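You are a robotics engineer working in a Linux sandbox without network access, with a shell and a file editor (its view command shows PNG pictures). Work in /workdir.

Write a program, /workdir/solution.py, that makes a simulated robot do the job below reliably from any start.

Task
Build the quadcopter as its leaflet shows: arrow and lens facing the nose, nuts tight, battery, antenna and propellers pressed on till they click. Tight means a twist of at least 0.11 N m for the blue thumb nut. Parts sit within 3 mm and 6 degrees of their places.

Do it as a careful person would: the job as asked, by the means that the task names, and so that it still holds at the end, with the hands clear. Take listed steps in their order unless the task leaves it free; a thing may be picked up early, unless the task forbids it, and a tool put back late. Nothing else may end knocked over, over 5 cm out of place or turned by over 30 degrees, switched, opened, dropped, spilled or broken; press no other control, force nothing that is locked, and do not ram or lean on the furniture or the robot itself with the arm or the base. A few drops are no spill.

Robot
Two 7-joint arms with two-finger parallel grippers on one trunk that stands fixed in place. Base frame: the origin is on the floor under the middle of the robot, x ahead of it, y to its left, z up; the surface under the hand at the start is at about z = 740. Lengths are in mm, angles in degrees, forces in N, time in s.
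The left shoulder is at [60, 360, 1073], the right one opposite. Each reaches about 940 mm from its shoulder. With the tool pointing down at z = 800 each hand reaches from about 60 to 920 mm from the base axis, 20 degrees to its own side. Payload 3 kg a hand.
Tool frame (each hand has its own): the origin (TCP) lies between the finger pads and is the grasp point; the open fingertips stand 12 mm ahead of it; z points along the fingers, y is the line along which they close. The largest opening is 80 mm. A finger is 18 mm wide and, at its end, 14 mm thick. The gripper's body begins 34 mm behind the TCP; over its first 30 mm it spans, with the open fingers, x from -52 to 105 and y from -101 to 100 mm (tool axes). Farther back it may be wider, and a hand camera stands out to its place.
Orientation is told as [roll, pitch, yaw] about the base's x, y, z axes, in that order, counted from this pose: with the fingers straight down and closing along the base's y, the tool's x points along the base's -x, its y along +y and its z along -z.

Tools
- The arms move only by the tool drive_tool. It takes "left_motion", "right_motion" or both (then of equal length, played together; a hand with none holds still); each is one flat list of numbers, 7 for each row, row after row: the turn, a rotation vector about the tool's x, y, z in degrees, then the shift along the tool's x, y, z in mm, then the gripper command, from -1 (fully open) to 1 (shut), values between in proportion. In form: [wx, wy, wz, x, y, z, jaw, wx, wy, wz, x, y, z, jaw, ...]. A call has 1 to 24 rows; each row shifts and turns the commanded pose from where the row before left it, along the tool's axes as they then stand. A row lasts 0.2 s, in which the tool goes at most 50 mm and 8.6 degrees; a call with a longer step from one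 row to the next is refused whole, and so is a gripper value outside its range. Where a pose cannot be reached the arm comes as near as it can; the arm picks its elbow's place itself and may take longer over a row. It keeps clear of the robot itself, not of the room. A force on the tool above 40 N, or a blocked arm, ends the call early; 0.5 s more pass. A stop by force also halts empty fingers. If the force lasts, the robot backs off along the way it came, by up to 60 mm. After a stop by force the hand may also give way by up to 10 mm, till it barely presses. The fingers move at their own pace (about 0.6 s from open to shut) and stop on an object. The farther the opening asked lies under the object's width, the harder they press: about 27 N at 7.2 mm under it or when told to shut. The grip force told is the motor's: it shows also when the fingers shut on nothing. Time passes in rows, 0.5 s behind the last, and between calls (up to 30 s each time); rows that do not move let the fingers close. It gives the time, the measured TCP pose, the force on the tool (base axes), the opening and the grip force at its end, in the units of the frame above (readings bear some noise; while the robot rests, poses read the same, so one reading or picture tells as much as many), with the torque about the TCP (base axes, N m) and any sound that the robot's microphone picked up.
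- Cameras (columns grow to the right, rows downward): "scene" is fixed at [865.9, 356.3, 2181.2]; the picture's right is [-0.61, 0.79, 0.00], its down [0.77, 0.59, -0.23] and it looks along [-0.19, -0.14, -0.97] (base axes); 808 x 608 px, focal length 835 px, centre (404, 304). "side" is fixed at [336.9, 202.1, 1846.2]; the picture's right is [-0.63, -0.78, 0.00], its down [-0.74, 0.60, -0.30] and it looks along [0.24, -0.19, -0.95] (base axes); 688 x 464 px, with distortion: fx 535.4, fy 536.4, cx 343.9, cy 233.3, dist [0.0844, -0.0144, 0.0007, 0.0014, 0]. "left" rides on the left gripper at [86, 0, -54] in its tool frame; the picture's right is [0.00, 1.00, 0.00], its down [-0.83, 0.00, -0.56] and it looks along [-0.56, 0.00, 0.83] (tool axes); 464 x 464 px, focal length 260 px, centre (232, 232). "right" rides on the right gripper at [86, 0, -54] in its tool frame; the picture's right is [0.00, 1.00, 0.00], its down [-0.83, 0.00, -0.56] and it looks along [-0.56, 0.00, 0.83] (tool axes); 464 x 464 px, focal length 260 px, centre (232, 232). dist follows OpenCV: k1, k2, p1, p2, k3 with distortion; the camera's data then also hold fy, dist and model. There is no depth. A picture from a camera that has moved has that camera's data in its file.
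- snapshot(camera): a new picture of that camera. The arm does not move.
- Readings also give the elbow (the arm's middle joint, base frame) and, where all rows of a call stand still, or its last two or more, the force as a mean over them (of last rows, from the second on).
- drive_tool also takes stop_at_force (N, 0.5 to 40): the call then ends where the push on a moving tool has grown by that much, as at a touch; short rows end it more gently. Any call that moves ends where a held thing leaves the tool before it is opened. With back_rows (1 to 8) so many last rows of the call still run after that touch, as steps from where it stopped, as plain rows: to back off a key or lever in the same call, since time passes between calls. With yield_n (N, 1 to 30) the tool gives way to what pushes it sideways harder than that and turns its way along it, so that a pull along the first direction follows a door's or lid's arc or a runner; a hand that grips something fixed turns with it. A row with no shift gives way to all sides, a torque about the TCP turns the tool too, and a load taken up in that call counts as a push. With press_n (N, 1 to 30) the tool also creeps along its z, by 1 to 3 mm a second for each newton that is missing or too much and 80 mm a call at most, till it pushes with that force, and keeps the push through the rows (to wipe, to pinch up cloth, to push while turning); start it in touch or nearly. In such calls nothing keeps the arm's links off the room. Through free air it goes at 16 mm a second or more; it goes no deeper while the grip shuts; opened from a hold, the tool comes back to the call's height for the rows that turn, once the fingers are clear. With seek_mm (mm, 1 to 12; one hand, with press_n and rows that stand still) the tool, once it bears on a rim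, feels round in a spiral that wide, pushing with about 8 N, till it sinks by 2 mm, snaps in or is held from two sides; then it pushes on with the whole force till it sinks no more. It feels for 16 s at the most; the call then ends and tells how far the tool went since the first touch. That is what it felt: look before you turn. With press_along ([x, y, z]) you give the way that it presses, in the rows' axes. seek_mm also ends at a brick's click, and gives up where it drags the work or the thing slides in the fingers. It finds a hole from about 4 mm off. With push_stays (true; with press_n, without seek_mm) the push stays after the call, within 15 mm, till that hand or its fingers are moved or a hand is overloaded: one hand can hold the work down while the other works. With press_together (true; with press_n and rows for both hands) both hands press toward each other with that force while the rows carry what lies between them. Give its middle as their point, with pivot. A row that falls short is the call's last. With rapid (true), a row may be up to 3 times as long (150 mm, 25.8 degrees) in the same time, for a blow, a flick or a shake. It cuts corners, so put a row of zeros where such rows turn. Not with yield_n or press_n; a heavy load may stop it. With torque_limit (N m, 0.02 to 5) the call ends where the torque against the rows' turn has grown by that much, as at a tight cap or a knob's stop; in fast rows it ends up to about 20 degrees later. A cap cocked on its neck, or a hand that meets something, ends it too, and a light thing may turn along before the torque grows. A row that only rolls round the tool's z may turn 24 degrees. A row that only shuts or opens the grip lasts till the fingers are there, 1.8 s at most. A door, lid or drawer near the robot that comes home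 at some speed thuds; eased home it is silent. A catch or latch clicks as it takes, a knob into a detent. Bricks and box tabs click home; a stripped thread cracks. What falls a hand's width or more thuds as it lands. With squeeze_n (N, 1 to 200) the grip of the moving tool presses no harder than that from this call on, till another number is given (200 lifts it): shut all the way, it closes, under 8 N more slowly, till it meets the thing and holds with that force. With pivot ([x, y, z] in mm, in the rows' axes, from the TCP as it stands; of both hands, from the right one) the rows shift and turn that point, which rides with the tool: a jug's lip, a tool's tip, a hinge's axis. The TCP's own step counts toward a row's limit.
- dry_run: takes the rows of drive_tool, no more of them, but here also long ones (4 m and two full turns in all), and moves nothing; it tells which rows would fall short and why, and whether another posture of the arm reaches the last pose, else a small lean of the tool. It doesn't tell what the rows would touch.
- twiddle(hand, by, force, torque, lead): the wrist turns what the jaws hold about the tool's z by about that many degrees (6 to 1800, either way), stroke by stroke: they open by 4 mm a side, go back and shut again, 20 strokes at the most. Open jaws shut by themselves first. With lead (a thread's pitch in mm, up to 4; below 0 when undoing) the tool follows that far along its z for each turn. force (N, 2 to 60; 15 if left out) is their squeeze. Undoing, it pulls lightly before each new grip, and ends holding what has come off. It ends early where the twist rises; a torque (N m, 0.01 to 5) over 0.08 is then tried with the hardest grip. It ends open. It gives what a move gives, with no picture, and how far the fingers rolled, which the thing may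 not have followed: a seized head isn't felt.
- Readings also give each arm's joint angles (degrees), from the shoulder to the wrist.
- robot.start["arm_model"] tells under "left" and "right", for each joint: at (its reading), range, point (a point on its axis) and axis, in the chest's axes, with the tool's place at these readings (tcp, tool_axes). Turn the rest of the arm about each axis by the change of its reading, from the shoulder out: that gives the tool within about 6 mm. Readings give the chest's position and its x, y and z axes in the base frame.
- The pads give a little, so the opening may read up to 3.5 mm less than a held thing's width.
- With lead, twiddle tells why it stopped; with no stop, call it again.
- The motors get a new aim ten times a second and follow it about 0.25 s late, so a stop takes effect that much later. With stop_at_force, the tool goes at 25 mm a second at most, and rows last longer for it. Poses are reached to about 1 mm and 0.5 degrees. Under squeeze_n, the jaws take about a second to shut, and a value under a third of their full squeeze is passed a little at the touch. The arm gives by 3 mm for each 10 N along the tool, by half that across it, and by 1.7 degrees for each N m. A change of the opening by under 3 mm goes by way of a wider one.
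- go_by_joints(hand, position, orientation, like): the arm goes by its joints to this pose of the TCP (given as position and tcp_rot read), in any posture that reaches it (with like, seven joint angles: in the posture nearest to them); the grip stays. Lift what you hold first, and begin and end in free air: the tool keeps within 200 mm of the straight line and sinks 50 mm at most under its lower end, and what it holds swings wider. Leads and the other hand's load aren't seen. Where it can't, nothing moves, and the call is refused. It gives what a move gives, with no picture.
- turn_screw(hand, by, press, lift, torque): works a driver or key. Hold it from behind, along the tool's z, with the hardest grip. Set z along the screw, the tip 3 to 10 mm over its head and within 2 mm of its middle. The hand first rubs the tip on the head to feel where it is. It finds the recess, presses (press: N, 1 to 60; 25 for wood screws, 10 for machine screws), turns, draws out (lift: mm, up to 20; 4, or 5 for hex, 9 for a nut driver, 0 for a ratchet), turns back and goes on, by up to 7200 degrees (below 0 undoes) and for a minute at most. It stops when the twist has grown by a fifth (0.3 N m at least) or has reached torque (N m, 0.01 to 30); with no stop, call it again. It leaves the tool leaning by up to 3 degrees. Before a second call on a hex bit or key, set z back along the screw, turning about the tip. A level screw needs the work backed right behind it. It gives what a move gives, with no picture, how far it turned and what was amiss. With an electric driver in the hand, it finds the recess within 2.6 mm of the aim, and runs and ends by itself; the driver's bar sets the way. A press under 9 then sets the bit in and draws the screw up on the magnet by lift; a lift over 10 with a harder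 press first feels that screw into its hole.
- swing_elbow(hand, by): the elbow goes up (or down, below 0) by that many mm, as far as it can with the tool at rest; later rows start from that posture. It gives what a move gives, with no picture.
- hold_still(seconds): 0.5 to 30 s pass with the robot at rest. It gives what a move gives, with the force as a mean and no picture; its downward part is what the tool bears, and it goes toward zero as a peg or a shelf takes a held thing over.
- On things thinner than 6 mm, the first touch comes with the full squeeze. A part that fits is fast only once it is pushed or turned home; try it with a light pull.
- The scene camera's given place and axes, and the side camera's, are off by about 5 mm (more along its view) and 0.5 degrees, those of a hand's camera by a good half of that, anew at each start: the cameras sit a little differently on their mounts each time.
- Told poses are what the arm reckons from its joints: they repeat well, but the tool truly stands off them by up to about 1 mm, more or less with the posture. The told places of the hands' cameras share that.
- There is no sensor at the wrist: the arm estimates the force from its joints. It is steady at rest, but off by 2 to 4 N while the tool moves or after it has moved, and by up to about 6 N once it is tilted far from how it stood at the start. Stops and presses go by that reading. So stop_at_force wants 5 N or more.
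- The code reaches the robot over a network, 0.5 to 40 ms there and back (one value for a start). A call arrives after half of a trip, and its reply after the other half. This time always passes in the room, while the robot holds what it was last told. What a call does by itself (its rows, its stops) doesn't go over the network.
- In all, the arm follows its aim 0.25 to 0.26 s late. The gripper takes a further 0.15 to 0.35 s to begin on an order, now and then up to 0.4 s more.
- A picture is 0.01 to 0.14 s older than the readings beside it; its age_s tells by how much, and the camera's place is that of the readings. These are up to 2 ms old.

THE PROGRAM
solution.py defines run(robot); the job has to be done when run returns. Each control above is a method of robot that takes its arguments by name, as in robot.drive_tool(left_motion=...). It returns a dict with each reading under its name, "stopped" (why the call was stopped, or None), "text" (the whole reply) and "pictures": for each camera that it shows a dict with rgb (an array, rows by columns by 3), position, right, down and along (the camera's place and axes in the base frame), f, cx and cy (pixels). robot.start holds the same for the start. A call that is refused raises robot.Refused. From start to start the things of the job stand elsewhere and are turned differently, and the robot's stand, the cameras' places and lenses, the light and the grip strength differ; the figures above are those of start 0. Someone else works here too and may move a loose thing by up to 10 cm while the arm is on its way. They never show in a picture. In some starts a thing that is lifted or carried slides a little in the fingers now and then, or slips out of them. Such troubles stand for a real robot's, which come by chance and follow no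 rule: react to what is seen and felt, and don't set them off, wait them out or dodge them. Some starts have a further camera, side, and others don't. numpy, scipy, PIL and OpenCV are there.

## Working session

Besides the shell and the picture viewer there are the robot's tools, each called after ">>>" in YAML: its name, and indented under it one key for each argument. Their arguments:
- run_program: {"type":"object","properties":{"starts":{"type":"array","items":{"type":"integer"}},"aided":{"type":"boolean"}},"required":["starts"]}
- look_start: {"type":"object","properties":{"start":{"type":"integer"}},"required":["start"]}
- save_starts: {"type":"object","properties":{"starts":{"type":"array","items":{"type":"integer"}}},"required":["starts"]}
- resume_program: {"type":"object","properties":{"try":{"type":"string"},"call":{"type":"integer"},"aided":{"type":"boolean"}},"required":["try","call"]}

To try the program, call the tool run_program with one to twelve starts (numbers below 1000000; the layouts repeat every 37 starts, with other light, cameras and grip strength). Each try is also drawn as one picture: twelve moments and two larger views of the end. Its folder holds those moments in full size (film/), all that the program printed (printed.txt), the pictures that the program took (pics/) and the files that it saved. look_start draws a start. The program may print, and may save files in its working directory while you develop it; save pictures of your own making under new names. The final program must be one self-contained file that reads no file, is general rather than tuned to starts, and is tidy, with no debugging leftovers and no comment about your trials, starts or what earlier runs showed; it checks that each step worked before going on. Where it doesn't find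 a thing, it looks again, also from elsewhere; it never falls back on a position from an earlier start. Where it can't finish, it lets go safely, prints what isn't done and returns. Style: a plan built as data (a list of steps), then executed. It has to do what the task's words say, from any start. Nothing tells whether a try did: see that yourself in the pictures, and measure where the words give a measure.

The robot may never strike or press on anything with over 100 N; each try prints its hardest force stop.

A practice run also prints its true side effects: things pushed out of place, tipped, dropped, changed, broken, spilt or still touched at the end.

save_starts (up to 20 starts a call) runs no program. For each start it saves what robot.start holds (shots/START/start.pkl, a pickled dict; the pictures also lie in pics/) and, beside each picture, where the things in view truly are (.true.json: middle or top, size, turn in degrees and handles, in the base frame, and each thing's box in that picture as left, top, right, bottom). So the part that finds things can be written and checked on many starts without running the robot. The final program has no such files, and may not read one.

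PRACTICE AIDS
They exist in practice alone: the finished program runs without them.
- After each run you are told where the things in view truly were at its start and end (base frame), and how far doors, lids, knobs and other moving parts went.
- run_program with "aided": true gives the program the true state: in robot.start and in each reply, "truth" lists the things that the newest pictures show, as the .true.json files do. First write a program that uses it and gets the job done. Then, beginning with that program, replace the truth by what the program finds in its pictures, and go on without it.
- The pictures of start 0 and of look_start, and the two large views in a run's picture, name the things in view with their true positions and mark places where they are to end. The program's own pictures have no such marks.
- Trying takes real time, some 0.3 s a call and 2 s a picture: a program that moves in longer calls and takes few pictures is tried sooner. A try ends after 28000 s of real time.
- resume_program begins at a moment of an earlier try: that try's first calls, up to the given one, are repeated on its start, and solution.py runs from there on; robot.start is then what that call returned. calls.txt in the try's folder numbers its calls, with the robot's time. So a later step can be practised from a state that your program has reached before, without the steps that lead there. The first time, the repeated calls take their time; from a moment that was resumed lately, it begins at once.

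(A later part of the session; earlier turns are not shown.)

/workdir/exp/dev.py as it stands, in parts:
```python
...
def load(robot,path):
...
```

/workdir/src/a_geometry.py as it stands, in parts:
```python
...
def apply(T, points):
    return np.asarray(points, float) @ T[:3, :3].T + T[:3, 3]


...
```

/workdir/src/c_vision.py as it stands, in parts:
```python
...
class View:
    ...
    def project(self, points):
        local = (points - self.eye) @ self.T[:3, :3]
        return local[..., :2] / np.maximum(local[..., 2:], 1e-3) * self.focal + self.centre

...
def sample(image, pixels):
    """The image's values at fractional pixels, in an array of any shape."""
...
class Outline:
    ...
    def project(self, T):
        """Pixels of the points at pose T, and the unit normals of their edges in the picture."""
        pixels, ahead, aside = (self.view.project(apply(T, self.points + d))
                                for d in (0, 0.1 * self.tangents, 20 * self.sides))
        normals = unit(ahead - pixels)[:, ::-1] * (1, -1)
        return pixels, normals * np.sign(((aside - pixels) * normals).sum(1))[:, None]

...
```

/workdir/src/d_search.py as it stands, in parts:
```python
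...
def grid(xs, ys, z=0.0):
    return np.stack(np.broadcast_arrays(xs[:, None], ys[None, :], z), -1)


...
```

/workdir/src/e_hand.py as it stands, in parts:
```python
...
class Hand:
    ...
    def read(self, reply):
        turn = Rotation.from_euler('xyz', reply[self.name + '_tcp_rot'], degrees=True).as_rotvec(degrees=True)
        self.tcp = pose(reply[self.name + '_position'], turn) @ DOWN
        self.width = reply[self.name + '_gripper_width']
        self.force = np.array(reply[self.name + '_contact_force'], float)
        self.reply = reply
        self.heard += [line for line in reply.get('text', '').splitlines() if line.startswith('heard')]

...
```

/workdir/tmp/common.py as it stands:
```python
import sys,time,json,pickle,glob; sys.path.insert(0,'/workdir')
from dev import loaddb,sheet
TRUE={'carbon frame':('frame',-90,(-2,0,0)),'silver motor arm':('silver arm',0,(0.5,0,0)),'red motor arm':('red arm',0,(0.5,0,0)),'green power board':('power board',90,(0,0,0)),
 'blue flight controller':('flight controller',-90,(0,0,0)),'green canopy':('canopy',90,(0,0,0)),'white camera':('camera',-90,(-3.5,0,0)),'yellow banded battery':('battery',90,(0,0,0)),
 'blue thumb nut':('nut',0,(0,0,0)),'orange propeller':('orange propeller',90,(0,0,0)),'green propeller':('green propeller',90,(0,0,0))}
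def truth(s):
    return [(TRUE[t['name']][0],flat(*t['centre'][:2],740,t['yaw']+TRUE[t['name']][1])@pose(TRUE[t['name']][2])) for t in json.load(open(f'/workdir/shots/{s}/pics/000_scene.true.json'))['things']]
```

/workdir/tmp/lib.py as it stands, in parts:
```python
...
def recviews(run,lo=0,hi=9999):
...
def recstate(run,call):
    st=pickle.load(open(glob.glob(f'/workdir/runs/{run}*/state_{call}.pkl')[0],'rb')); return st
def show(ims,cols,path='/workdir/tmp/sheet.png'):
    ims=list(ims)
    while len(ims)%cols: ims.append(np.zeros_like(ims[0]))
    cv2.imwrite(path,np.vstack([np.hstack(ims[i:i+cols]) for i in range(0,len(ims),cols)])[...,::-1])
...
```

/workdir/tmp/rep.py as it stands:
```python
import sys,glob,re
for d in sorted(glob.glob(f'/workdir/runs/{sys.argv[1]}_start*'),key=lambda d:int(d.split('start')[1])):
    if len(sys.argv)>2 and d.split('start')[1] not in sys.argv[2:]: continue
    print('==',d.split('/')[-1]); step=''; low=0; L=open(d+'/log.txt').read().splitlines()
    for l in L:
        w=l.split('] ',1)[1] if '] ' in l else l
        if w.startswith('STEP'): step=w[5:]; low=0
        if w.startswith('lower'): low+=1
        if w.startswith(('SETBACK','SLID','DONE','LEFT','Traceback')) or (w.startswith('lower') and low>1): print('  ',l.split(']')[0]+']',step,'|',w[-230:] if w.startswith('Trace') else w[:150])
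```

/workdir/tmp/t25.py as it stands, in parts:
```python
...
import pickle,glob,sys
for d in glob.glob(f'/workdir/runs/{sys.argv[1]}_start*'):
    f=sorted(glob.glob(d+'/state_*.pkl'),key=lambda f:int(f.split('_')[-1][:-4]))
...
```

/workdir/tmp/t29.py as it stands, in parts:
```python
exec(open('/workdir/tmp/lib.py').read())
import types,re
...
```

>>> run_program:
  starts: [21,14,25,10,11,12]
  aided: true

```text
start 21: the program ran to its end; ended at 1040 s after 668 calls; force stops 0; side effects: none; picture: runs/030_start21/film.png
truly, at the start (base frame, mm): carbon frame middle [616.0, -69.0, 766.0], turned -90.0 degrees; red motor arm middle [627.0, 66.0, 760.0], turned 105.0 degrees; silver motor arm middle [565.0, 171.0, 760.0], turned 5.0 degrees; red motor arm middle [725.0, 395.0, 760.0], turned -12.0 degrees; silver motor arm middle [756.0, -79.0, 760.0], turned 91.0 degrees; green power board middle [707.0, 109.0, 748.0], turned -2.0 degrees; blue flight controller middle [524.0, 278.0, 744.0], turned 99.0 degrees; white camera middle [808.0, -362.0, 754.0], turned -173.0 degrees; green canopy middle [770.0, 262.0, 750.0], turned -165.0 degrees; orange propeller middle [648.0, -215.0, 745.0], turned 180.0 degrees; green propeller middle [452.0, -48.0, 745.0], turned -46.0 degrees; orange propeller middle [910.0, -319.0, 745.0], turned -90.0 degrees; green propeller middle [429.0, -407.0, 745.0], turned 124.0 degrees; blue thumb nut middle [664.0, -322.0, 746.0], turned 160.0 degrees; blue thumb nut middle [753.0, -303.0, 746.0], turned 44.0 degrees; yellow banded battery middle [582.0, -259.0, 753.0], turned 47.0 degrees
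truly, at the end (base frame, mm): carbon frame middle [340.0, 78.0, 766.0], turned -90.0 degrees; red motor arm middle [288.0, 130.0, 760.0], turned 137.0 degrees; silver motor arm middle [291.0, 25.0, 760.0], turned -133.0 degrees; red motor arm middle [395.0, 27.0, 760.0], turned -43.0 degrees; silver motor arm middle [394.0, 131.0, 760.0], turned 46.0 degrees; green power board middle [342.0, 79.0, 760.0], turned -90.0 degrees; blue flight controller middle [342.0, 79.0, 764.0], turned 90.0 degrees; white camera middle [267.0, 78.0, 758.0], turned -90.0 degrees; green canopy middle [342.0, 79.0, 770.0], turned 90.0 degrees; orange propeller middle [255.0, 161.0, 777.0], turned 137.0 degrees; green propeller middle [260.0, -9.0, 777.0], turned 47.0 degrees; orange propeller middle [429.0, -4.0, 777.0], turned -43.0 degrees; green propeller middle [426.0, 164.0, 777.0], turned -134.0 degrees; blue thumb nut middle [298.0, 78.0, 781.0], turned 69.0 degrees; blue thumb nut middle [386.0, 79.0, 781.0], turned -60.0 degrees; yellow banded battery middle [342.0, 79.0, 788.0], turned 91.0 degrees
Setback: the orange propeller is not where it was
DONE []

start 14: the program ran to its end; ended at 1001 s after 654 calls; force stops 0; side effects: none; picture: runs/030_start14/film.png
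truly, at the start (base frame, mm): carbon frame middle [589.0, 37.0, 766.0], turned 175.0 degrees; red motor arm middle [553.0, 193.0, 760.0], turned -18.0 degrees; silver motor arm middle [707.0, 246.0, 760.0], turned -61.0 degrees; red motor arm middle [796.0, 130.0, 760.0], turned 164.0 degrees; silver motor arm middle [683.0, 467.0, 760.0], turned -60.0 degrees; green power board middle [749.0, 45.0, 748.0], turned -80.0 degrees; blue flight controller middle [919.0, 335.0, 744.0], turned -41.0 degrees; white camera middle [539.0, -108.0, 754.0], turned -79.0 degrees; green canopy middle [803.0, 320.0, 750.0], turned 168.0 degrees; orange propeller middle [674.0, -93.0, 745.0], turned 78.0 degrees; green propeller middle [930.0, -242.0, 745.0], turned 50.0 degrees; orange propeller middle [609.0, -397.0, 745.0], turned 91.0 degrees; green propeller middle [642.0, -297.0, 745.0], turned -23.0 degrees; blue thumb nut middle [826.0, -253.0, 746.0], turned -150.0 degrees; blue thumb nut middle [585.0, -181.0, 746.0], turned 138.0 degrees; yellow banded battery middle [815.0, -70.0, 753.0], turned -116.0 degrees
truly, at the end (base frame, mm): carbon frame middle [430.0, 32.0, 766.0], turned 173.0 degrees; red motor arm middle [488.0, 77.0, 760.0], turned 40.0 degrees; silver motor arm middle [383.0, 88.0, 760.0], turned 130.0 degrees; red motor arm middle [372.0, -16.0, 760.0], turned -141.0 degrees; silver motor arm middle [475.0, -28.0, 760.0], turned -52.0 degrees; green power board middle [430.0, 30.0, 760.0], turned 173.0 degrees; blue flight controller middle [430.0, 30.0, 764.0], turned -7.0 degrees; white camera middle [439.0, 104.0, 758.0], turned 174.0 degrees; green canopy middle [430.0, 30.0, 770.0], turned 173.0 degrees; orange propeller middle [523.0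, 106.0, 777.0], turned -140.0 degrees; green propeller middle [503.0, -64.0, 777.0], turned -52.0 degrees; orange propeller middle [336.0, -45.0, 777.0], turned -141.0 degrees; green propeller middle [353.0, 123.0, 777.0], turned -50.0 degrees; blue thumb nut middle [424.0, -14.0, 781.0], turned 97.0 degrees; blue thumb nut middle [435.0, 74.0, 781.0], turned 92.0 degrees; yellow banded battery middle [430.0, 30.0, 788.0], turned 173.0 degrees
Setback: the battery is not where it was
Setback: the green propeller is not where it was
DONE []

start 25: the program ran to its end; ended at 951 s after 600 calls; force stops 0; side effects: none; picture: runs/030_start25/film.png
truly, at the start (base frame, mm): carbon frame middle [471.0, -38.0, 766.0], turned 6.0 degrees; red motor arm middle [650.0, 263.0, 760.0], turned 57.0 degrees; silver motor arm middle [797.0, 381.0, 760.0], turned 8.0 degrees; red motor arm middle [383.0, 253.0, 760.0], turned 29.0 degrees; silver motor arm middle [481.0, 149.0, 760.0], turned -85.0 degrees; green power board middle [598.0, -56.0, 748.0], turned 10.0 degrees; blue flight controller middle [569.0, 140.0, 744.0], turned 174.0 degrees; white camera middle [473.0, -508.0, 754.0], turned -169.0 degrees; green canopy middle [830.0, 266.0, 750.0], turned 74.0 degrees; orange propeller middle [604.0, -157.0, 745.0], turned -77.0 degrees; green propeller middle [448.0, -218.0, 745.0], turned 20.0 degrees; orange propeller middle [476.0, -371.0, 745.0], turned 57.0 degrees; green propeller middle [641.0, -312.0, 745.0], turned -154.0 degrees; blue thumb nut middle [731.0, -186.0, 746.0], turned -149.0 degrees; blue thumb nut middle [717.0, -492.0, 746.0], turned -126.0 degrees; yellow banded battery middle [932.0, -317.0, 753.0], turned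 51.0 degrees
truly, at the end (base frame, mm): carbon frame middle [382.0, 6.0, 766.0], turned 35.0 degrees; red motor arm middle [393.0, 81.0, 760.0], turned 82.0 degrees; silver motor arm middle [308.0, 20.0, 760.0], turned 171.0 degrees; red motor arm middle [369.0, -66.0, 760.0], turned -98.0 degrees; silver motor arm middle [455.0, -4.0, 760.0], turned -8.0 degrees; green power board middle [381.0, 7.0, 760.0], turned 35.0 degrees; blue flight controller middle [381.0, 8.0, 764.0], turned -145.0 degrees; white camera middle [424.0, -53.0, 758.0], turned 35.0 degrees; green canopy middle [381.0, 7.0, 770.0], turned 35.0 degrees; orange propeller middle [363.0, -111.0, 777.0], turned 81.0 degrees; green propeller middle [500.0, -11.0, 777.0], turned -8.0 degrees; orange propeller middle [399.0, 126.0, 777.0], turned -98.0 degrees; green propeller middle [263.0, 27.0, 777.0], turned 171.0 degrees; blue thumb nut middle [406.0, -28.0, 781.0], turned -121.0 degrees; blue thumb nut middle [356.0, 44.0, 781.0], turned 159.0 degrees; yellow banded battery middle [381.0, 7.0, 788.0], turned 35.0 degrees
DONE []

start 10: the program ran to its end; ended at 1007 s after 644 calls; force stops 0; side effects: none; picture: runs/030_start10/film.png
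truly, at the start (base frame, mm): carbon frame middle [562.0, -4.0, 766.0], turned 84.0 degrees; red motor arm middle [540.0, 151.0, 760.0], turned 142.0 degrees; silver motor arm middle [593.0, 412.0, 760.0], turned -13.0 degrees; red motor arm middle [780.0, 478.0, 760.0], turned -39.0 degrees; silver motor arm middle [578.0, 296.0, 760.0], turned 120.0 degrees; green power board middle [648.0, 141.0, 748.0], turned -176.0 degrees; blue flight controller middle [778.0, 369.0, 744.0], turned 100.0 degrees; white camera middle [887.0, -285.0, 754.0], turned -101.0 degrees; green canopy middle [757.0, 274.0, 750.0], turned -131.0 degrees; orange propeller middle [627.0, -332.0, 745.0], turned -80.0 degrees; green propeller middle [582.0, -251.0, 745.0], turned -90.0 degrees; orange propeller middle [427.0, -154.0, 745.0], turned -96.0 degrees; green propeller middle [731.0, -51.0, 745.0], turned 64.0 degrees; blue thumb nut middle [728.0, -130.0, 746.0], turned -172.0 degrees; blue thumb nut middle [640.0, -162.0, 746.0], turned 179.0 degrees; yellow banded battery middle [782.0, -183.0, 753.0], turned -106.0 degrees
truly, at the end (base frame, mm): carbon frame middle [432.0, 12.0, 766.0], turned 77.0 degrees; red motor arm middle [471.0, -50.0, 760.0], turned -56.0 degrees; silver motor arm middle [367.0, -26.0, 760.0], turned -149.0 degrees; red motor arm middle [389.0, 75.0, 760.0], turned 124.0 degrees; silver motor arm middle [492.0, 53.0, 760.0], turned 34.0 degrees; green power board middle [430.0, 12.0, 760.0], turned -103.0 degrees; blue flight controller middle [429.0, 12.0, 764.0], turned -102.0 degrees; white camera middle [503.0, -4.0, 758.0], turned 77.0 degrees; green canopy middle [430.0, 12.0, 770.0], turned -103.0 degrees; orange propeller middle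 [364.0, 112.0, 777.0], turned -56.0 degrees; green propeller middle [328.0, -50.0, 777.0], turned 31.0 degrees; orange propeller middle [496.0, -88.0, 777.0], turned -56.0 degrees; green propeller middle [530.0, 79.0, 777.0], turned 34.0 degrees; blue thumb nut middle [387.0, 22.0, 781.0], turned 107.0 degrees; blue thumb nut middle [473.0, 3.0, 781.0], turned -168.0 degrees; yellow banded battery middle [430.0, 12.0, 788.0], turned 78.0 degrees
Setback: not at its place: rear left arm
Setback: not at its place: rear left arm
Setback: not at its place: rear left arm
DONE []

start 11: the program ran to its end; ended at 1083 s after 703 calls; force stops 0; side effects: none; picture: runs/030_start11/film.png
truly, at the start (base frame, mm): carbon frame middle [709.0, 151.0, 766.0], turned 98.0 degrees; red motor arm middle [494.0, 57.0, 760.0], turned 22.0 degrees; silver motor arm middle [540.0, 456.0, 760.0], turned 44.0 degrees; red motor arm middle [767.0, 394.0, 760.0], turned -69.0 degrees; silver motor arm middle [658.0, 330.0, 760.0], turned 133.0 degrees; green power board middle [725.0, 535.0, 748.0], turned -146.0 degrees; blue flight controller middle [915.0, 426.0, 744.0], turned 115.0 degrees; white camera middle [917.0, -179.0, 754.0], turned -1.0 degrees; green canopy middle [510.0, 194.0, 750.0], turned 169.0 degrees; orange propeller middle [524.0, -93.0, 745.0], turned -83.0 degrees; green propeller middle [720.0, 27.0, 745.0], turned 80.0 degrees; orange propeller middle [518.0, -194.0, 745.0], turned -66.0 degrees; green propeller middle [587.0, -300.0, 745.0], turned 120.0 degrees; blue thumb nut middle [891.0, -252.0, 746.0], turned 70.0 degrees; blue thumb nut middle [789.0, -317.0, 746.0], turned -16.0 degrees; yellow banded battery middle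 [712.0, -194.0, 753.0], turned 180.0 degrees
truly, at the end (base frame, mm): carbon frame middle [441.0, -1.0, 766.0], turned 152.0 degrees; red motor arm middle [511.0, 20.0, 760.0], turned 19.0 degrees; silver motor arm middle [462.0, -74.0, 760.0], turned -73.0 degrees; red motor arm middle [370.0, -26.0, 760.0], turned -162.0 degrees; silver motor arm middle [417.0, 68.0, 760.0], turned 109.0 degrees; green power board middle [441.0, -3.0, 760.0], turned 152.0 degrees; blue flight controller middle [441.0, -3.0, 764.0], turned 152.0 degrees; white camera middle [475.0, 63.0, 758.0], turned 153.0 degrees; green canopy middle [441.0, -3.0, 770.0], turned 152.0 degrees; orange propeller middle [326.0, -40.0, 777.0], turned 18.0 degrees; green propeller middle [402.0, 111.0, 777.0], turned -71.0 degrees; orange propeller middle [554.0, 35.0, 777.0], turned 19.0 degrees; green propeller middle [476.0, -117.0, 777.0], turned 108.0 degrees; blue thumb nut middle [420.0, -42.0, 781.0], turned -155.0 degrees; blue thumb nut middle [461.0, 36.0, 781.0], turned -128.0 degrees; yellow banded battery middle [441.0, -3.0, 788.0], turned 152.0 degrees
DONE []

start 12: the program ran to its end; ended at 1008 s after 647 calls; force stops 0; side effects: none; picture: runs/030_start12/film.png
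truly, at the start (base frame, mm): carbon frame middle [734.0, -20.0, 766.0], turned 91.0 degrees; red motor arm middle [670.0, 155.0, 760.0], turned -142.0 degrees; silver motor arm middle [679.0, 340.0, 760.0], turned -4.0 degrees; red motor arm middle [728.0, 471.0, 760.0], turned -97.0 degrees; silver motor arm middle [477.0, 200.0, 760.0], turned 18.0 degrees; green power board middle [799.0, 149.0, 748.0], turned -47.0 degrees; blue flight controller middle [891.0, 398.0, 744.0], turned 155.0 degrees; white camera middle [601.0, -42.0, 754.0], turned 118.0 degrees; green canopy middle [822.0, 305.0, 750.0], turned -98.0 degrees; orange propeller middle [796.0, -123.0, 745.0], turned -105.0 degrees; green propeller middle [565.0, -125.0, 745.0], turned 95.0 degrees; orange propeller middle [708.0, -189.0, 745.0], turned -101.0 degrees; green propeller middle [692.0, -337.0, 745.0], turned 110.0 degrees; blue thumb nut middle [902.0, -348.0, 746.0], turned 94.0 degrees; blue thumb nut middle [703.0, -397.0, 746.0], turned -35.0 degrees; yellow banded battery middle [592.0, 48.0, 753.0], turned -36.0 degrees
truly, at the end (base frame, mm): carbon frame middle [452.0, -152.0, 766.0], turned 6.0 degrees; red motor arm middle [406.0, -209.0, 760.0], turned -127.0 degrees; silver motor arm middle [393.0, -104.0, 760.0], turned 141.0 degrees; red motor arm middle [497.0, -91.0, 760.0], turned 53.0 degrees; silver motor arm middle [510.0, -196.0, 760.0], turned -37.0 degrees; green power board middle [451.0, -150.0, 760.0], turned 7.0 degrees; blue flight controller middle [451.0, -151.0, 764.0], turned -173.0 degrees; white camera middle [460.0, -225.0, 758.0], turned 7.0 degrees; green canopy middle [451.0, -150.0, 770.0], turned -173.0 degrees; orange propeller middle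 [524.0, -55.0, 777.0], turned 53.0 degrees; green propeller middle [358.0, -75.0, 777.0], turned 142.0 degrees; orange propeller middle [378.0, -246.0, 777.0], turned 53.0 degrees; green propeller middle [547.0, -223.0, 777.0], turned 143.0 degrees; blue thumb nut middle [446.0, -107.0, 781.0], turned 3.0 degrees; blue thumb nut middle [456.0, -194.0, 781.0], turned -35.0 degrees; yellow banded battery middle [451.0, -150.0, 788.0], turned 7.0 degrees
DONE []
```

```bash
cd /workdir; python tmp/rep.py 030; grep -n "flight\|STEP lay camera" runs/030_start11/log.txt | cut -c1-200
```

```text
== 030_start10
   [122 200s] lay rear left arm (cpu 45 wall 242) | SLID [-0.21 0.06 0.35 -0.07 -0.41 -0.2 ]
   [448 723s] click battery (cpu 65 wall 1099) | SLID [-0.05 0.24 0.09 -0.19 -0.08 -0.39]
   [461 739s] click battery (cpu 65 wall 1099) | lower [-0.34 -0.12 4.49 0.04 0.18 0.04] [-0.8 0.9 1.2] True []
   [462 739s] click battery (cpu 65 wall 1099) | SLID [-0.07 -0.18 0.06 0.05 0.07 0.41]
   [470 749s] click battery (cpu 65 wall 1099) | lower [ 0.09 0.33 4.53 -0.35 0.06 0.06] [-2.4 1.8 0.2] True []
   [479 760s] click battery (cpu 65 wall 1099) | lower [-0.52 -0.47 0.6 -0.1 0.01 0.33] [-0.9 -0.5 6.6] False ['heard: snap']
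   [497 791s] click antenna (cpu 72 wall 1186) | SLID [-1.5 -0.14 1.13 -0. 0.97 -0.02]
   [542 853s] click front right propeller (cpu 75 wall 1250) | SLID [-0.26 0. 0.21 -0.32 0.2 0.02]
   [631 976s] inspect quadcopter (cpu 90 wall 1424) | SETBACK not at its place: rear left arm
   [635 985s] inspect quadcopter (cpu 90 wall 1424) | SETBACK not at its place: rear left arm
   [639 994s] inspect quadcopter (cpu 90 wall 1424) | SETBACK not at its place: rear left arm
   [644 1007s] withdraw (cpu 99 wall 1462) | DONE []
== 030_start11
   [133 207s] lay rear left arm (cpu 49 wall 254) | SLID [-0.12 0.03 0.24 -0.06 -0.21 -0.21]
   [167 255s] lay rear right arm (cpu 51 wall 290) | SLID [-0.09 0.02 0.36 0.22 2.69 0.19]
   [230 347s] lay flight controller (cpu 59 wall 404) | SLID [-0.13 -0.03 0.53 -0.28 1.62 -0.39]
   [314 475s] lay canopy (cpu 66 wall 529) | SLID [-0.12 0.01 4.1 0.16 0.23 0.09]
   [415 646s] screw rear nut (cpu 70 wall 830) | SLID [-0.06 0.01 1.66 0.18 0.24 -0. ]
   [580 913s] click antenna (cpu 81 wall 1298) | SLID [-0.11 0.06 1.29 0.87 -0.02 -0. ]
   [589 926s] click antenna (cpu 81 wall 1298) | SLID [-0.29 -0.14 0.24 -0.28 0.34 0.01]
   [703 1083s] withdraw (cpu 96 wall 1521) | DONE []
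== 030_start12
   [247 379s] lay camera (cpu 53 wall 395) | lower [ 0.16 0.25 9.09 -0.12 -0.2 -0.18] [ 0.1 -3.2 0.5] True []
   [257 392s] lay camera (cpu 53 wall 395) | lower [0.69 0.11 0.75 0.12 0.16 0.24] [ 0.3 -2.8 0.2] True []
   [396 615s] screw rear nut (cpu 66 wall 777) | SLID [-0.1 0.11 0.25 0.3 0.3 -0. ]
   [647 1008s] withdraw (cpu 89 wall 1443) | DONE []
== 030_start14
   [115 182s] lay rear left arm (cpu 45 wall 233) | SLID [-0.05 0.02 0.07 -0. -0. 0.11]
   [158 239s] lay rear right arm (cpu 47 wall 266) | SLID [ 0.04 0.04 -0. -0.03 -0.04 -0.3 ]
   [254 377s] lay camera (cpu 56 wall 408) | lower [0.47 0.09 0.83 0.02 0.12 0.3 ] [ 0.4 -1.3 6. ] False []
   [255 377s] lay camera (cpu 56 wall 408) | SLID [-0.22 -0. -1.07 0.08 0.09 0.09]
   [464 734s] click battery (cpu 70 wall 1132) | SETBACK the battery is not where it was
   [521 814s] click antenna (cpu 74 wall 1202) | SLID [-0.34 -0.14 0.2 -0.34 0.91 0.01]
   [629 963s] click rear right propeller (cpu 87 wall 1365) | SETBACK the green propeller is not where it was
   [654 1001s] withdraw (cpu 94 wall 1443) | DONE []
== 030_start21
   [74 133s] lay front right arm (cpu 41 wall 167) | lower [-0.09 0.27 0.1 0.31 0. 0.05] [0.9 1.1 1.6] True []
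   [90 153s] lay front left arm (cpu 43 wall 201) | SLID [ 0.03 0.02 -0.09 -0.11 0.15 0.2 ]
   [284 420s] lay camera (cpu 58 wall 433) | lower [ 0.28 0.77 0.51 0.34 -0.08 -0.21] [ 0.8 0.4 -1.7] True []
   [388 600s] screw rear nut (cpu 66 wall 815) | SLID [ 0.09 0.13 0.26 1.02 -0.57 -0. ]
   [526 827s] click antenna (cpu 76 wall 1221) | SLID [-0.44 0. 0.49 0.05 0.99 -0. ]
   [528 829s] click antenna (cpu 76 wall 1221) | SLID [ 0.17 0.04 -0.21 -0.23 0.18 0.01]
   [603 939s] click rear left propeller (cpu 85 wall 1350) | SETBACK the orange propeller is not where it was
   [639 996s] click rear left propeller (cpu 85 wall 1350) | SLID [-0.08 0.01 -0.05 0.59 0.16 0.16]
   [668 1040s] withdraw (cpu 98 wall 1486) | DONE []
== 030_start25
   [114 189s] lay rear left arm (cpu 46 wall 246) | SLID [ 0.01 0.01 -0.04 0.02 0. 0.12]
   [122 201s] lay rear left arm (cpu 46 wall 246) | SLID [-0.04 0. 0.04 0.02 0.02 0.19]
   [232 369s] lay camera (cpu 57 wall 411) | SLID [-0.06 0.08 2.53 0.23 10.42 -0.13]
   [600 951s] withdraw (cpu 90 wall 1353) | DONE []
13:[39 54s] search flight controller True 1 [(0.68, array([914., 428.])), (0.13, array([ 789., -331.]))]
17:[39 54s] [('frame', array([707., 151.])), ('red arm', array([767., 394.])), ('red arm', array([495., 57.])), ('silver arm', array([540., 457.])), ('silver arm', array([657., 332.])), ('canopy', arr
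150:[219 330s] STEP lay flight controller (cpu 59 wall 404)
151:[219 330s] fetch flight controller [913.9 427.55] None
152:[219 330s] shift flight controller left [ -4. 17.85 15.08 0. -30. 0. ] 0.00 14.13
153:[221 336s] sight flight controller [ 0. -0.64 0.11 0.01 -0.02 -0.25] 0.94 0.93
154:[223 337s] sight flight controller [ 0.19 -0.08 -0.19 -0.01 -0.12 0.11] 0.91 0.90
158:[228 343s] place flight controller (3.82 [620. 140. 740. 0. 0. 30.] [616.18 137.77 755.28 8.18 -29.17 30.05]) 42
161:[236 355s] sight flight controller [ 0.56 0.21 0.35 0.01 -0.08 0.16] 0.92 0.92
162:[236 355s] fetch flight controller [620.32 140.53] (1.63 0.56 left)
163:[239 362s] sight flight controller [-0.25 -0.17 -0.13 -0.01 0.11 -0.15] 0.85 0.85
164:[241 364s] sight flight controller [ 0.15 -0.08 0.13 -0.01 0.05 0.03] 0.89 0.92
179:[260 389s] RESULT flight controller [-0.21 -0.06 0.15 0.04 0.18 0.16] 0.94 503
180:[260 389s] SAVED flight controller
181:[260 389s] STEP lay camera (cpu 62 wall 461)
```

```bash
cd /workdir && cat > tmp/t30.py <<'EOF'
exec(open('/workdir/tmp/lib.py').read())
import re,sys
ims=[]
for d in sorted(glob.glob(f'/workdir/runs/{sys.argv[1]}_start*')):
    L=open(d+'/log.txt').read()
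    m=re.findall(r'\[(\d+) \S+ RESULT camera',L)
    if not m: continue
    c=int(m[-1]); run=d.split('/')[-1]
    st=recstate(run+'/../'+run,c); v=recviews(run+'/../'+run,c,c)[c]; B={n:T for n,k,T in st['built']}
    # top-down rectified about the frame, nose to the right
    P=apply(B['frame'],grid(np.arange(-45,105,.25),np.arange(45,-45,-.25),27.).transpose(1,0,2))
    im=np.clip(sample(v.image,v.project(P)),0,255).astype(np.uint8).copy(); cv2.putText(im,run,(5,20),0,.6,(255,255,0),2); ims.append(im)
show(ims,2)
EOF
python tmp/t30.py 030
```

```text
(no output)
```

View /workdir/tmp/sheet.png

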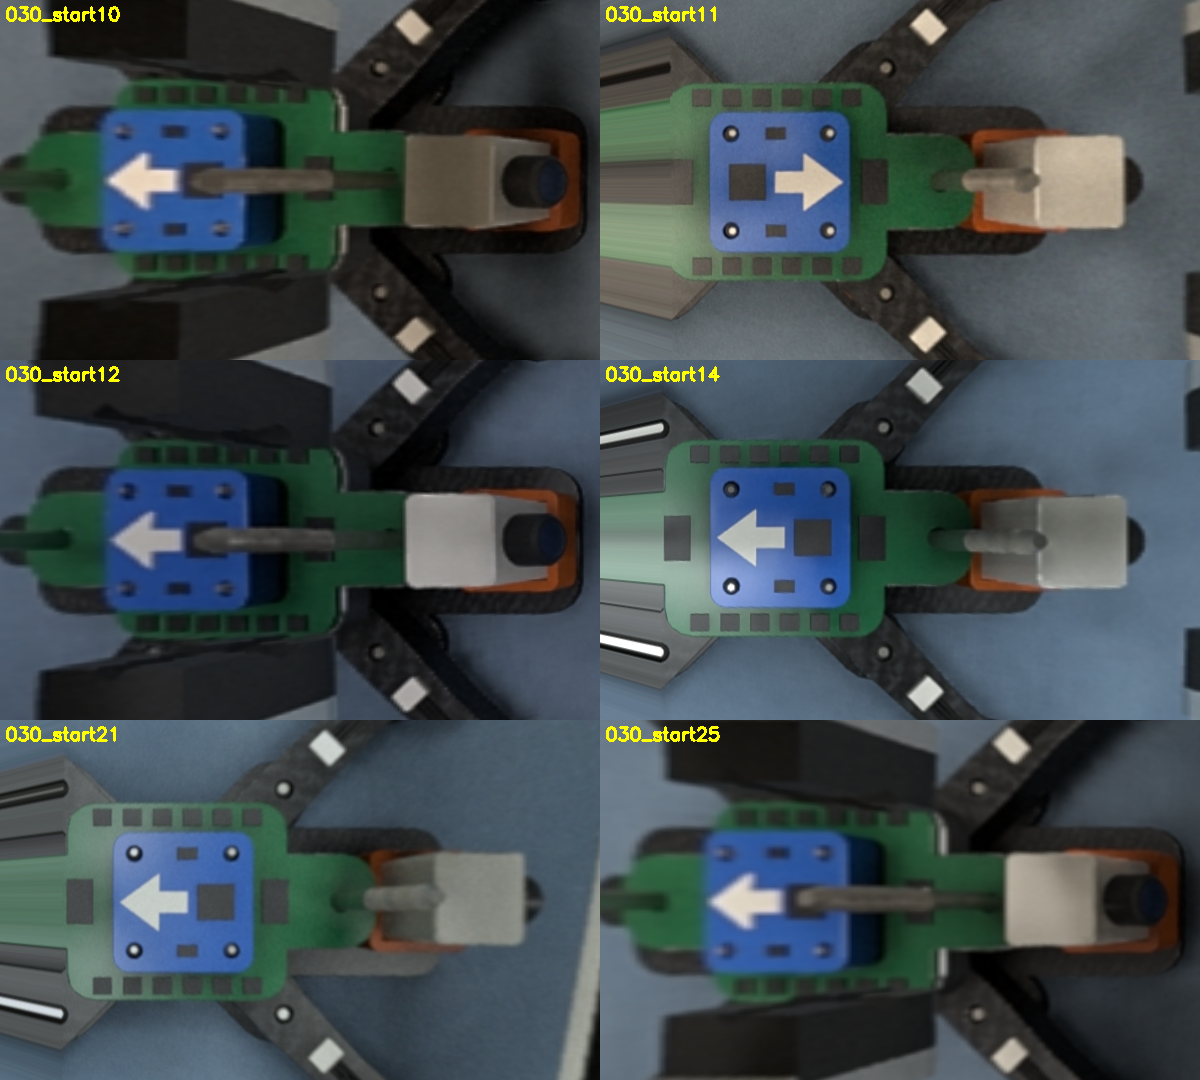

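```bash
cd /workdir; cat src/b_parts.py; grep -h "flight" runs/030_start*/log.txt | grep -v "search\|SAVED\|frame" | cut -c1-150
```

```text
# ---------------------------------------------------------------- the kit: x points to the nose, z up from a part's foot

TABLE = 740.0
MAT, HOLE, BLACK, CARBON, CHIP, CELL = (105, 128, 152), (10, 11, 13), (22, 22, 23), (52, 50, 50), (62, 60, 60), (68, 68, 70)
STEEL, SILVER, WHITE, GOLD, YELLOW = (135, 133, 126), (185, 186, 190), (225, 222, 214), (160, 125, 42), (205, 158, 45)
RED, ORANGE, GREEN, MINT, BLUE = (175, 32, 30), (225, 105, 35), (42, 115, 66), (145, 182, 135), (32, 75, 155)
LABEL, BOTH = (72, 72, 74), (1, -1)
STUD, POCKET, POST, ARM, MOTOR = 44.0, 71.2, -71.1, 75.0, 45.0


def frame_solids():
    out = [prism(CARBON, rect(168.2, 46, 10, 2), 0.6, 3.7)]
    for angle in (45, 135, 225, 315):
        out.append(prism(CARBON, turned(np.vstack([circle(11, 46, n=24), circle(11, 20)]), angle), 0.6, 3.7))
        out += [lathe(STEEL, [(2.3, 3.7), (2.3, 9.7), (1.35, 11.7)], *turned(np.array([r, 0]), angle), n=12) for r in (22, 46)]
    for s in BOTH:
        out += [lathe((90, 89, 85), [(2.5, 3.7), (2.5, 33.7)], s * STUD, n=12),
                lathe(STEEL, [(2.5, 33.7), (2.5, 49.8), (1.4, 51.8)], s * STUD, n=12)]
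    return out + walls(ORANGE, 28.5, 28.5, 2.5, 22.6, 22.6, 3.7, 12.1, POCKET) + [
        lathe((35, 35, 35), [(7.45, 3.7), (7.45, 11.8)], POST), lathe(GOLD, [(3, 11.8), (3, 18.2), (1.3, 20.3)], POST, n=12)]


def arm_solids(colour):
    def beam(*stations):
        return prism(CARBON, np.array([(x, s * w) for x, w in stations for s in BOTH]), 4.2, 12)
    return [beam((-61, 8), (-24.5, 8), (-6, 7)), beam((-6, 7), (MOTOR, 8.9)),
            lathe(CARBON, [(14.9, 4.2), (14.9, 12)], MOTOR, n=24), prism((35, 35, 36), rect(43.5, 23.8, 6, 35.5), 0, 3.8),
            lathe((35, 35, 36), [(14, 12), (14, 16.6)], MOTOR, n=24),
            lathe(colour, [(14, 16.6), (14, 29.8), (11.8, 32)], MOTOR, n=28),
            lathe(STEEL, [(2.5, 32), (2.5, 39), (1.35, 41)], MOTOR, n=12), decal(WHITE, rect(6.1, 8.1, 0, -13), 13.6),
            *[decal(HOLE, circle(2.8, r - ARM), 12) for r in (22, 46)],
            *[decal((95, 50, 35), turned(circle(1.9, 9.4, n=10), a) + (MOTOR, 0), 32) for a in range(0, 360, 60)]]


def board_solids():
    out = []
    for outline in (rect(106.6, 24.8, 8.3), rect(58.8, 52.8, 7.4)):
        out += [prism(GREEN, outline, 6.4, 8), prism((85, 87, 90), outline, 0, 6.4)]
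    for s in BOTH:
        out += [decal(HOLE, circle(2.9, s * STUD), 8), decal(CHIP, rect(7.3, 12.3, 0, s * 26), 8.35)]
        out += [decal(CHIP, rect(5.3, 4.8, 0, x, s * 22.5), 8.35) for x in range(-20, 21, 8)]
        out += [lathe(STEEL, [(1.6, 8), (1.6, 15), (0.75, 17)], s * 12, k * 12, 10) for k in BOTH]
    return out


def controller_solids():
    return [prism(BLUE, rect(34.3, 34.3, 4), 2.5, 8), prism((22, 35, 65), rect(34, 34, 4), 0, 2.5),
            *[decal(HOLE, circle(1.95, a * 12, b * 12), 8) for a in BOTH for b in BOTH],
            decal(CHIP, rect(9.2, 9.2, 0, -8), 8.3), *[decal(CHIP, rect(5.2, 3.2, 0, -1, s * 12), 8.3) for s in BOTH],
            decal(WHITE, rect(7, 5.2, 0, 2.45), 8), decal(WHITE, np.array([(5.9, 7.1), (5.9, -7.1), (15.6, 0)]), 8)]


def camera_solids():
    lens, _ = lathe(BLACK, [(6.85, 10.8), (6.85, 17.2), (5.85, 18.2)])
    return [prism(WHITE, rect(21.7, 21.7, 2), 0, 27.2), (lens[:, [2, 0, 1]] + (0, 0, 18), BLACK)]


def canopy_solids():
    return [prism(MINT, rect(108, 26, 9), 0, 14.9), prism(MINT, rect(73.6, 44, 7.7), 0, 14.9),
            *walls(MINT, 65, 37, 3, 59, 31, 14.9, 19.9), *[decal(HOLE, circle(2.85, s * STUD), 14.9) for s in BOTH],
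            *[decal((190, 145, 50), rect(3, 12, 0, s * 8), 14.9) for s in BOTH]]


def nut_solids():
    return [lathe(BLUE, [(9.15, 2.6), (9.15, 11.7)], n=24), lathe(BLUE, [(6, 0), (6, 2.6)]), decal(HOLE, circle(2.6), 11.7)]


def battery_solids():
    return [prism(CELL, rect(58, 30, 2.2), 0, 25), decal(LABEL, rect(36, 17), 25),
            *[prism(YELLOW, rect(5.2, 30.2, 0, s * 23), 8.5, 25.1) for s in BOTH]]


def antenna_solids():
    return [lathe(GOLD, [(6.3, 0), (6.3, 12)]), lathe(BLACK, [(5.9, 12), (5.9, 23.7), (2.5, 26.4)]),
            lathe(BLACK, [(2.5, 26.4), (2.5, 43.7)], n=12), lathe(RED, [(6.2, 43.7), (7.85, 45.3), (7.85, 54.5), (4.9, 57.5)])]


def propeller_solids(colour, twist):
    stations = (6.5, 18, 29, 41, 51, 57, 59.5)
    stripes = (43.2, 46.7, 49.9, 53.4)

    def section(x):
        width = np.interp(x, stations, (4.1, 6.5, 8.05, 7.2, 5.4, 3.1, 1.5))
        rise = np.interp(x, stations, (2.4, 2.9, 2.5, 1.7, 1.15, 0.7, 0.5))
        return [(x, s * width, 5.2 + twist * s * rise + t) for s in BOTH for t in (-0.5, 0.5)]
    out = [lathe(colour, [(7.9, 0), (7.9, 9.2)]), decal(HOLE, circle(2.5), 9.2)]
    cuts = sorted(stations + stripes)
    for a, b in zip(cuts, cuts[1:]):
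        shade = WHITE if np.searchsorted(stripes, (a + b) / 2) % 2 else colour
        out += [(np.array(section(a) + section(b)) * (s, s, 1), shade) for s in BOTH]
    return out


def finger_solids():
    """The finger on the tool's +y side, with its face at y = 0, drawn a little fat."""
    def block(colour, *levels):
        return solid(colour, *[(rect(lx, y1 - y0, 0, 0, (y0 + y1) / 2), z) for lx, y0, y1, z in levels])
    return [block((24, 24, 24), (18, -1, 9, -6), (18, -1, 9, 9), (11, -1, 9, 13)),
            block((120, 122, 122), (18, 8, 15, -6), (18, 8, 15, 9), (11, 8, 15, 13)),
            block((120, 122, 122), (19, 7, 16, -5), (21, 14, 26, -22)), block((120, 122, 122), (22, 8, 26, -20), (22, 8, 26, -38))]
[171 269s] STEP lay flight controller (cpu 51 wall 346)
[171 269s] fetch flight controller [777.93 371.84] (3.12 1.24 left)
[173 274s] sight flight controller [-0.55 -2.29 0.2 -0. -0.02 0.9 ] 0.72 0.72
[175 275s] sight flight controller [-0.24 -0.04 0.1 0.02 -0.07 -0.42] 0.77 0.81
[193 301s] RESULT flight controller [ 0.23 0.24 0.19 0. -0.22 -0.19] 0.85 490
[219 330s] STEP lay flight controller (cpu 59 wall 404)
[219 330s] fetch flight controller [913.9 427.55] None
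[219 330s] shift flight controller left [ -4. 17.85 15.08 0. -30. 0. ] 0.00 14.13
[221 336s] sight flight controller [ 0. -0.64 0.11 0.01 -0.02 -0.25] 0.94 0.93
[223 337s] sight flight controller [ 0.19 -0.08 -0.19 -0.01 -0.12 0.11] 0.91 0.90
[228 343s] place flight controller (3.82 [620. 140. 740. 0. 0. 30.] [616.18 137.77 755.28 8.18 -29.17 30.05]) 42
[236 355s] sight flight controller [ 0.56 0.21 0.35 0.01 -0.08 0.16] 0.92 0.92
[236 355s] fetch flight controller [620.32 140.53] (1.63 0.56 left)
[239 362s] sight flight controller [-0.25 -0.17 -0.13 -0.01 0.11 -0.15] 0.85 0.85
[241 364s] sight flight controller [ 0.15 -0.08 0.13 -0.01 0.05 0.03] 0.89 0.92
[260 389s] RESULT flight controller [-0.21 -0.06 0.15 0.04 0.18 0.16] 0.94 503
[180 282s] STEP lay flight controller (cpu 50 wall 344)
[180 282s] fetch flight controller [891.53 398.34] None
[180 282s] shift flight controller left [ 0. 4. 15.08 -23.51 -23.51 -87.75] 0.00 9.74
[182 287s] sight flight controller [-0.33 1.44 -0.15 -0.01 -0.01 -0.04] 0.98 0.97
[184 289s] sight flight controller [ 0.27 0.03 0.03 -0.06 -0.02 -0.02] 0.95 0.94
[189 295s] place flight controller (4.25 [680. 120. 740. 0. 0. 60.] [676.17 122.02 754.89 -7.9 -29.77 -29.31]) 23
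[197 306s] sight flight controller [-0.09 -0.41 0.2 -0.07 -0.01 -0.56] 0.95 0.95
[197 306s] fetch flight controller [680.65 119.79] (1.40 0.36 left)
[199 311s] sight flight controller [ 0.03 -0.13 -0.34 0.07 0.01 0.33] 0.83 0.83
[201 312s] sight flight controller [ 0.15 -0.06 0.31 -0. 0.03 -0.23] 0.89 0.94
[218 335s] RESULT flight controller [-0.13 0.19 0.16 -0.02 0.17 -0.02] 0.97 506
[186 278s] STEP lay flight controller (cpu 53 wall 353)
[186 278s] fetch flight controller [919.57 335.74] None
[186 278s] shift flight controller left [ 1.46 -5.46 14.23 29.36 38.26 -70.88] 15.00 17.49
[188 284s] sight flight controller [ 1.86 -0.73 0.21 -0.01 0. 0.29] 0.85 0.84
[190 285s] sight flight controller [-0.58 0.12 -0.19 0. 0. -0.03] 0.82 0.93
[195 292s] place flight controller (3.44 [ 640. 120. 740. -0. -0. -120.] [630.83 125.36 754.21 -57.51 16.04 139.13]) 36
[203 304s] sight flight controller [ 0.08 0.07 0.09 -0. -0.01 0.05] 0.80 0.80
[203 304s] fetch flight controller [640.42 119.72] (1.24 0.35 left)
[205 308s] sight flight controller [-0.32 0.24 0.12 0.01 -0.02 -0.19] 0.79 0.84
[207 310s] sight flight controller [-0.12 -0.02 -0.2 -0. -0.08 0.22] 0.85 0.87
[225 334s] RESULT flight controller [-0.03 -0.17 0.14 0.02 -0.28 -0.05] 0.93 499
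[220 333s] STEP lay flight controller (cpu 56 wall 401)
[220 333s] fetch flight controller [524.14 279.76] (2.28 0.42 left)
[223 340s] sight flight controller [-0.64 -1.48 0.2 -0. -0.02 0.53] 0.77 0.77
[225 341s] sight flight controller [-0.21 -0.08 -0.14 0.01 -0.1 -0.28] 0.82 0.88
[242 363s] RESULT flight controller [-0.18 0.29 0.14 -0.04 -0.35 -0.02] 0.94 490
[189 302s] STEP lay flight controller (cpu 55 wall 377)
[189 302s] fetch flight controller [568.6 140.42] (1.47 0.18 left)
[192 310s] sight flight controller [-0.51 -0.68 0.04 0. 0.02 -0.26] 0.87 0.88
[194 312s] sight flight controller [ 0.03 0.03 -0.19 -0.01 0.06 0.04] 0.89 0.91
[212 336s] RESULT flight controller [-0.18 0.11 0.18 -0. 0.16 0.03] 0.95 512
```

View /workdir/runs/030_start11/film.png

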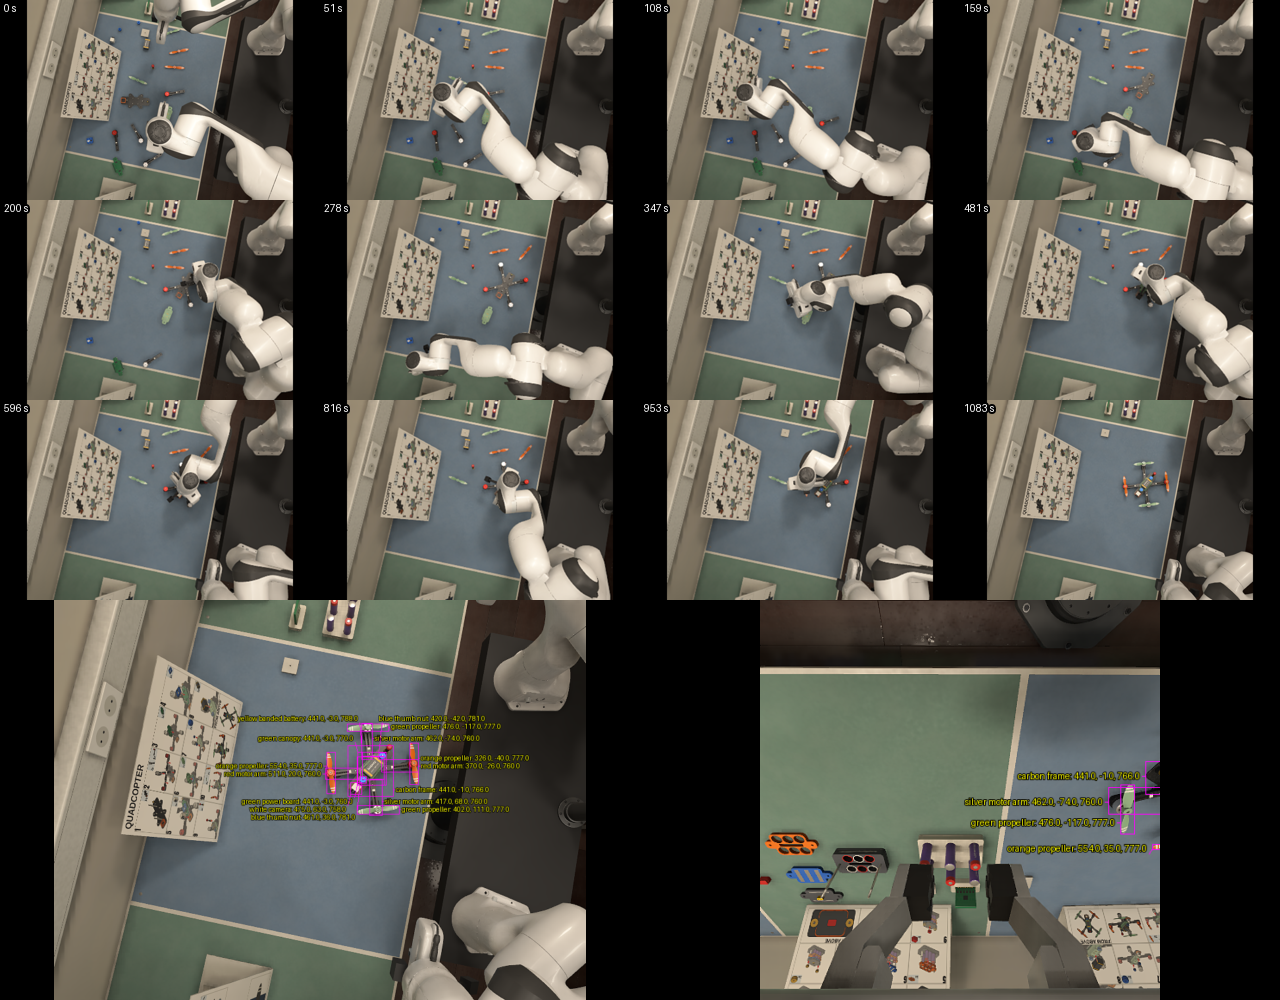

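```bash
cd /workdir && ls runs/030_start11/film runs/003_start0/pics; cat runs/030_start11/printed.txt; python -c "
import json;d=json.load(open('shots/11/pics/'+[f for f in __import__('os').listdir('shots/11/pics') if 'scene.true' in f][0]));print(json.dumps(d)[:2500])"
```

```text
runs/003_start0/pics:
000_left.json
000_left.png
000_right.json
000_right.png
000_scene.json
000_scene.png
000_side.json
000_side.png
002_left.json
002_left.png
004_left.json
004_left.png
006_left.json
006_left.png
009_left.json
009_left.png
011_left.json
011_left.png
013_left.json
013_left.png
017_right.json
017_right.png
019_right.json
019_right.png
022_right.json
022_right.png
024_right.json
024_right.png
026_right.json
026_right.png
028_right.json
028_right.png

runs/030_start11/film:
00_0s.png
01_51s.png
02_108s.png
03_159s.png
04_200s.png
05_278s.png
06_347s.png
07_481s.png
08_596s.png
09_816s.png
10_953s.png
11_1083s.png
DONE []
{"time_s": 0.0, "things": [{"name": "carbon frame", "centre": [709.0, 151.0, 766.0], "size": [87.0, 168.0, 52.0], "yaw": 98.0, "tilt": 0, "foot_top_z": [740.0, 792.0], "box": [284, 284, 373, 331]}, {"name": "red motor arm", "centre": [494.0, 57.0, 760.0], "size": [121.0, 30.0, 41.0], "yaw": 22.0, "tilt": 0, "foot_top_z": [740.0, 781.0], "box": [417, 273, 480, 295]}, {"name": "silver motor arm", "centre": [540.0, 456.0, 760.0], "size": [121.0, 30.0, 41.0], "yaw": 44.0, "tilt": 0, "foot_top_z": [740.0, 781.0], "box": [353, 467, 411, 508]}, {"name": "red motor arm", "centre": [767.0, 394.0, 760.0], "size": [121.0, 30.0, 41.0], "yaw": -69.0, "tilt": 0, "foot_top_z": [740.0, 781.0], "box": [258, 395, 280, 460]}, {"name": "silver motor arm", "centre": [658.0, 330.0, 760.0], "size": [121.0, 30.0, 41.0], "yaw": 133.0, "tilt": 0, "foot_top_z": [740.0, 781.0], "box": [314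, 376, 355, 435]}, {"name": "green power board", "centre": [725.0, 535.0, 748.0], "size": [54.0, 108.0, 17.0], "yaw": -146.0, "tilt": 0, "foot_top_z": [740.0, 757.0], "box": [259, 477, 295, 535]}, {"name": "blue flight controller", "centre": [915.0, 426.0, 744.0], "size": [34.0, 34.0, 8.0], "yaw": 115.0, "tilt": 0, "foot_top_z": [740.0, 748.0], "box": [180, 417, 202, 439]}, {"name": "white camera", "centre": [917.0, -179.0, 754.0], "size": [22.0, 29.0, 28.0], "yaw": -1.0, "tilt": 0, "foot_top_z": [740.0, 768.0], "box": [252, 112, 268, 131]}, {"name": "green canopy", "centre": [510.0, 194.0, 750.0], "size": [44.0, 108.0, 20.0], "yaw": 169.0, "tilt": 0, "foot_top_z": [740.0, 760.0], "box": [424, 323, 442, 366]}, {"name": "orange propeller", "centre": [524.0, -93.0, 745.0], "size": [16.0, 120.0, 10.0], "yaw": -83.0, "tilt": 0, "foot_top_z": [740.0, 750.0], "box": [417, 200, 479, 210]}, {"name": "green propeller", "centre": [720.0, 27.0, 745.0], "size": [16.0, 120.0, 10.0], "yaw": 80.0, "tilt": 0, "foot_top_z": [740.0, 750.0], "box": [308, 231, 365, 256]}, {"name": "orange propeller", "centre": [518.0, -194.0, 745.0], "size": [16.0, 120.0, 10.0], "yaw": -66.0, "tilt": 0, "foot_top_z": [740.0, 750.0], "box": [431, 148, 491, 164]}, {"name": "green propeller", "centre": [587.0, -300.0, 745.0], "size": [16.0, 120.0, 10.0], "yaw": 120.0, "tilt": 0, "foot_top_z": [740.0, 750.0], "box": [425, 88, 466, 106]}, {"name": "blue thumb nut", "centre": [891.0, -252.0, 746.0], "size": [19.0, 19.0, 12.0], "yaw": 70.0, "tilt": 0, "foot_top_z": [740.0, 752.0], "box": [277, 84, 287, 95]}, {"name": "blue thumb nut", "centre
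```

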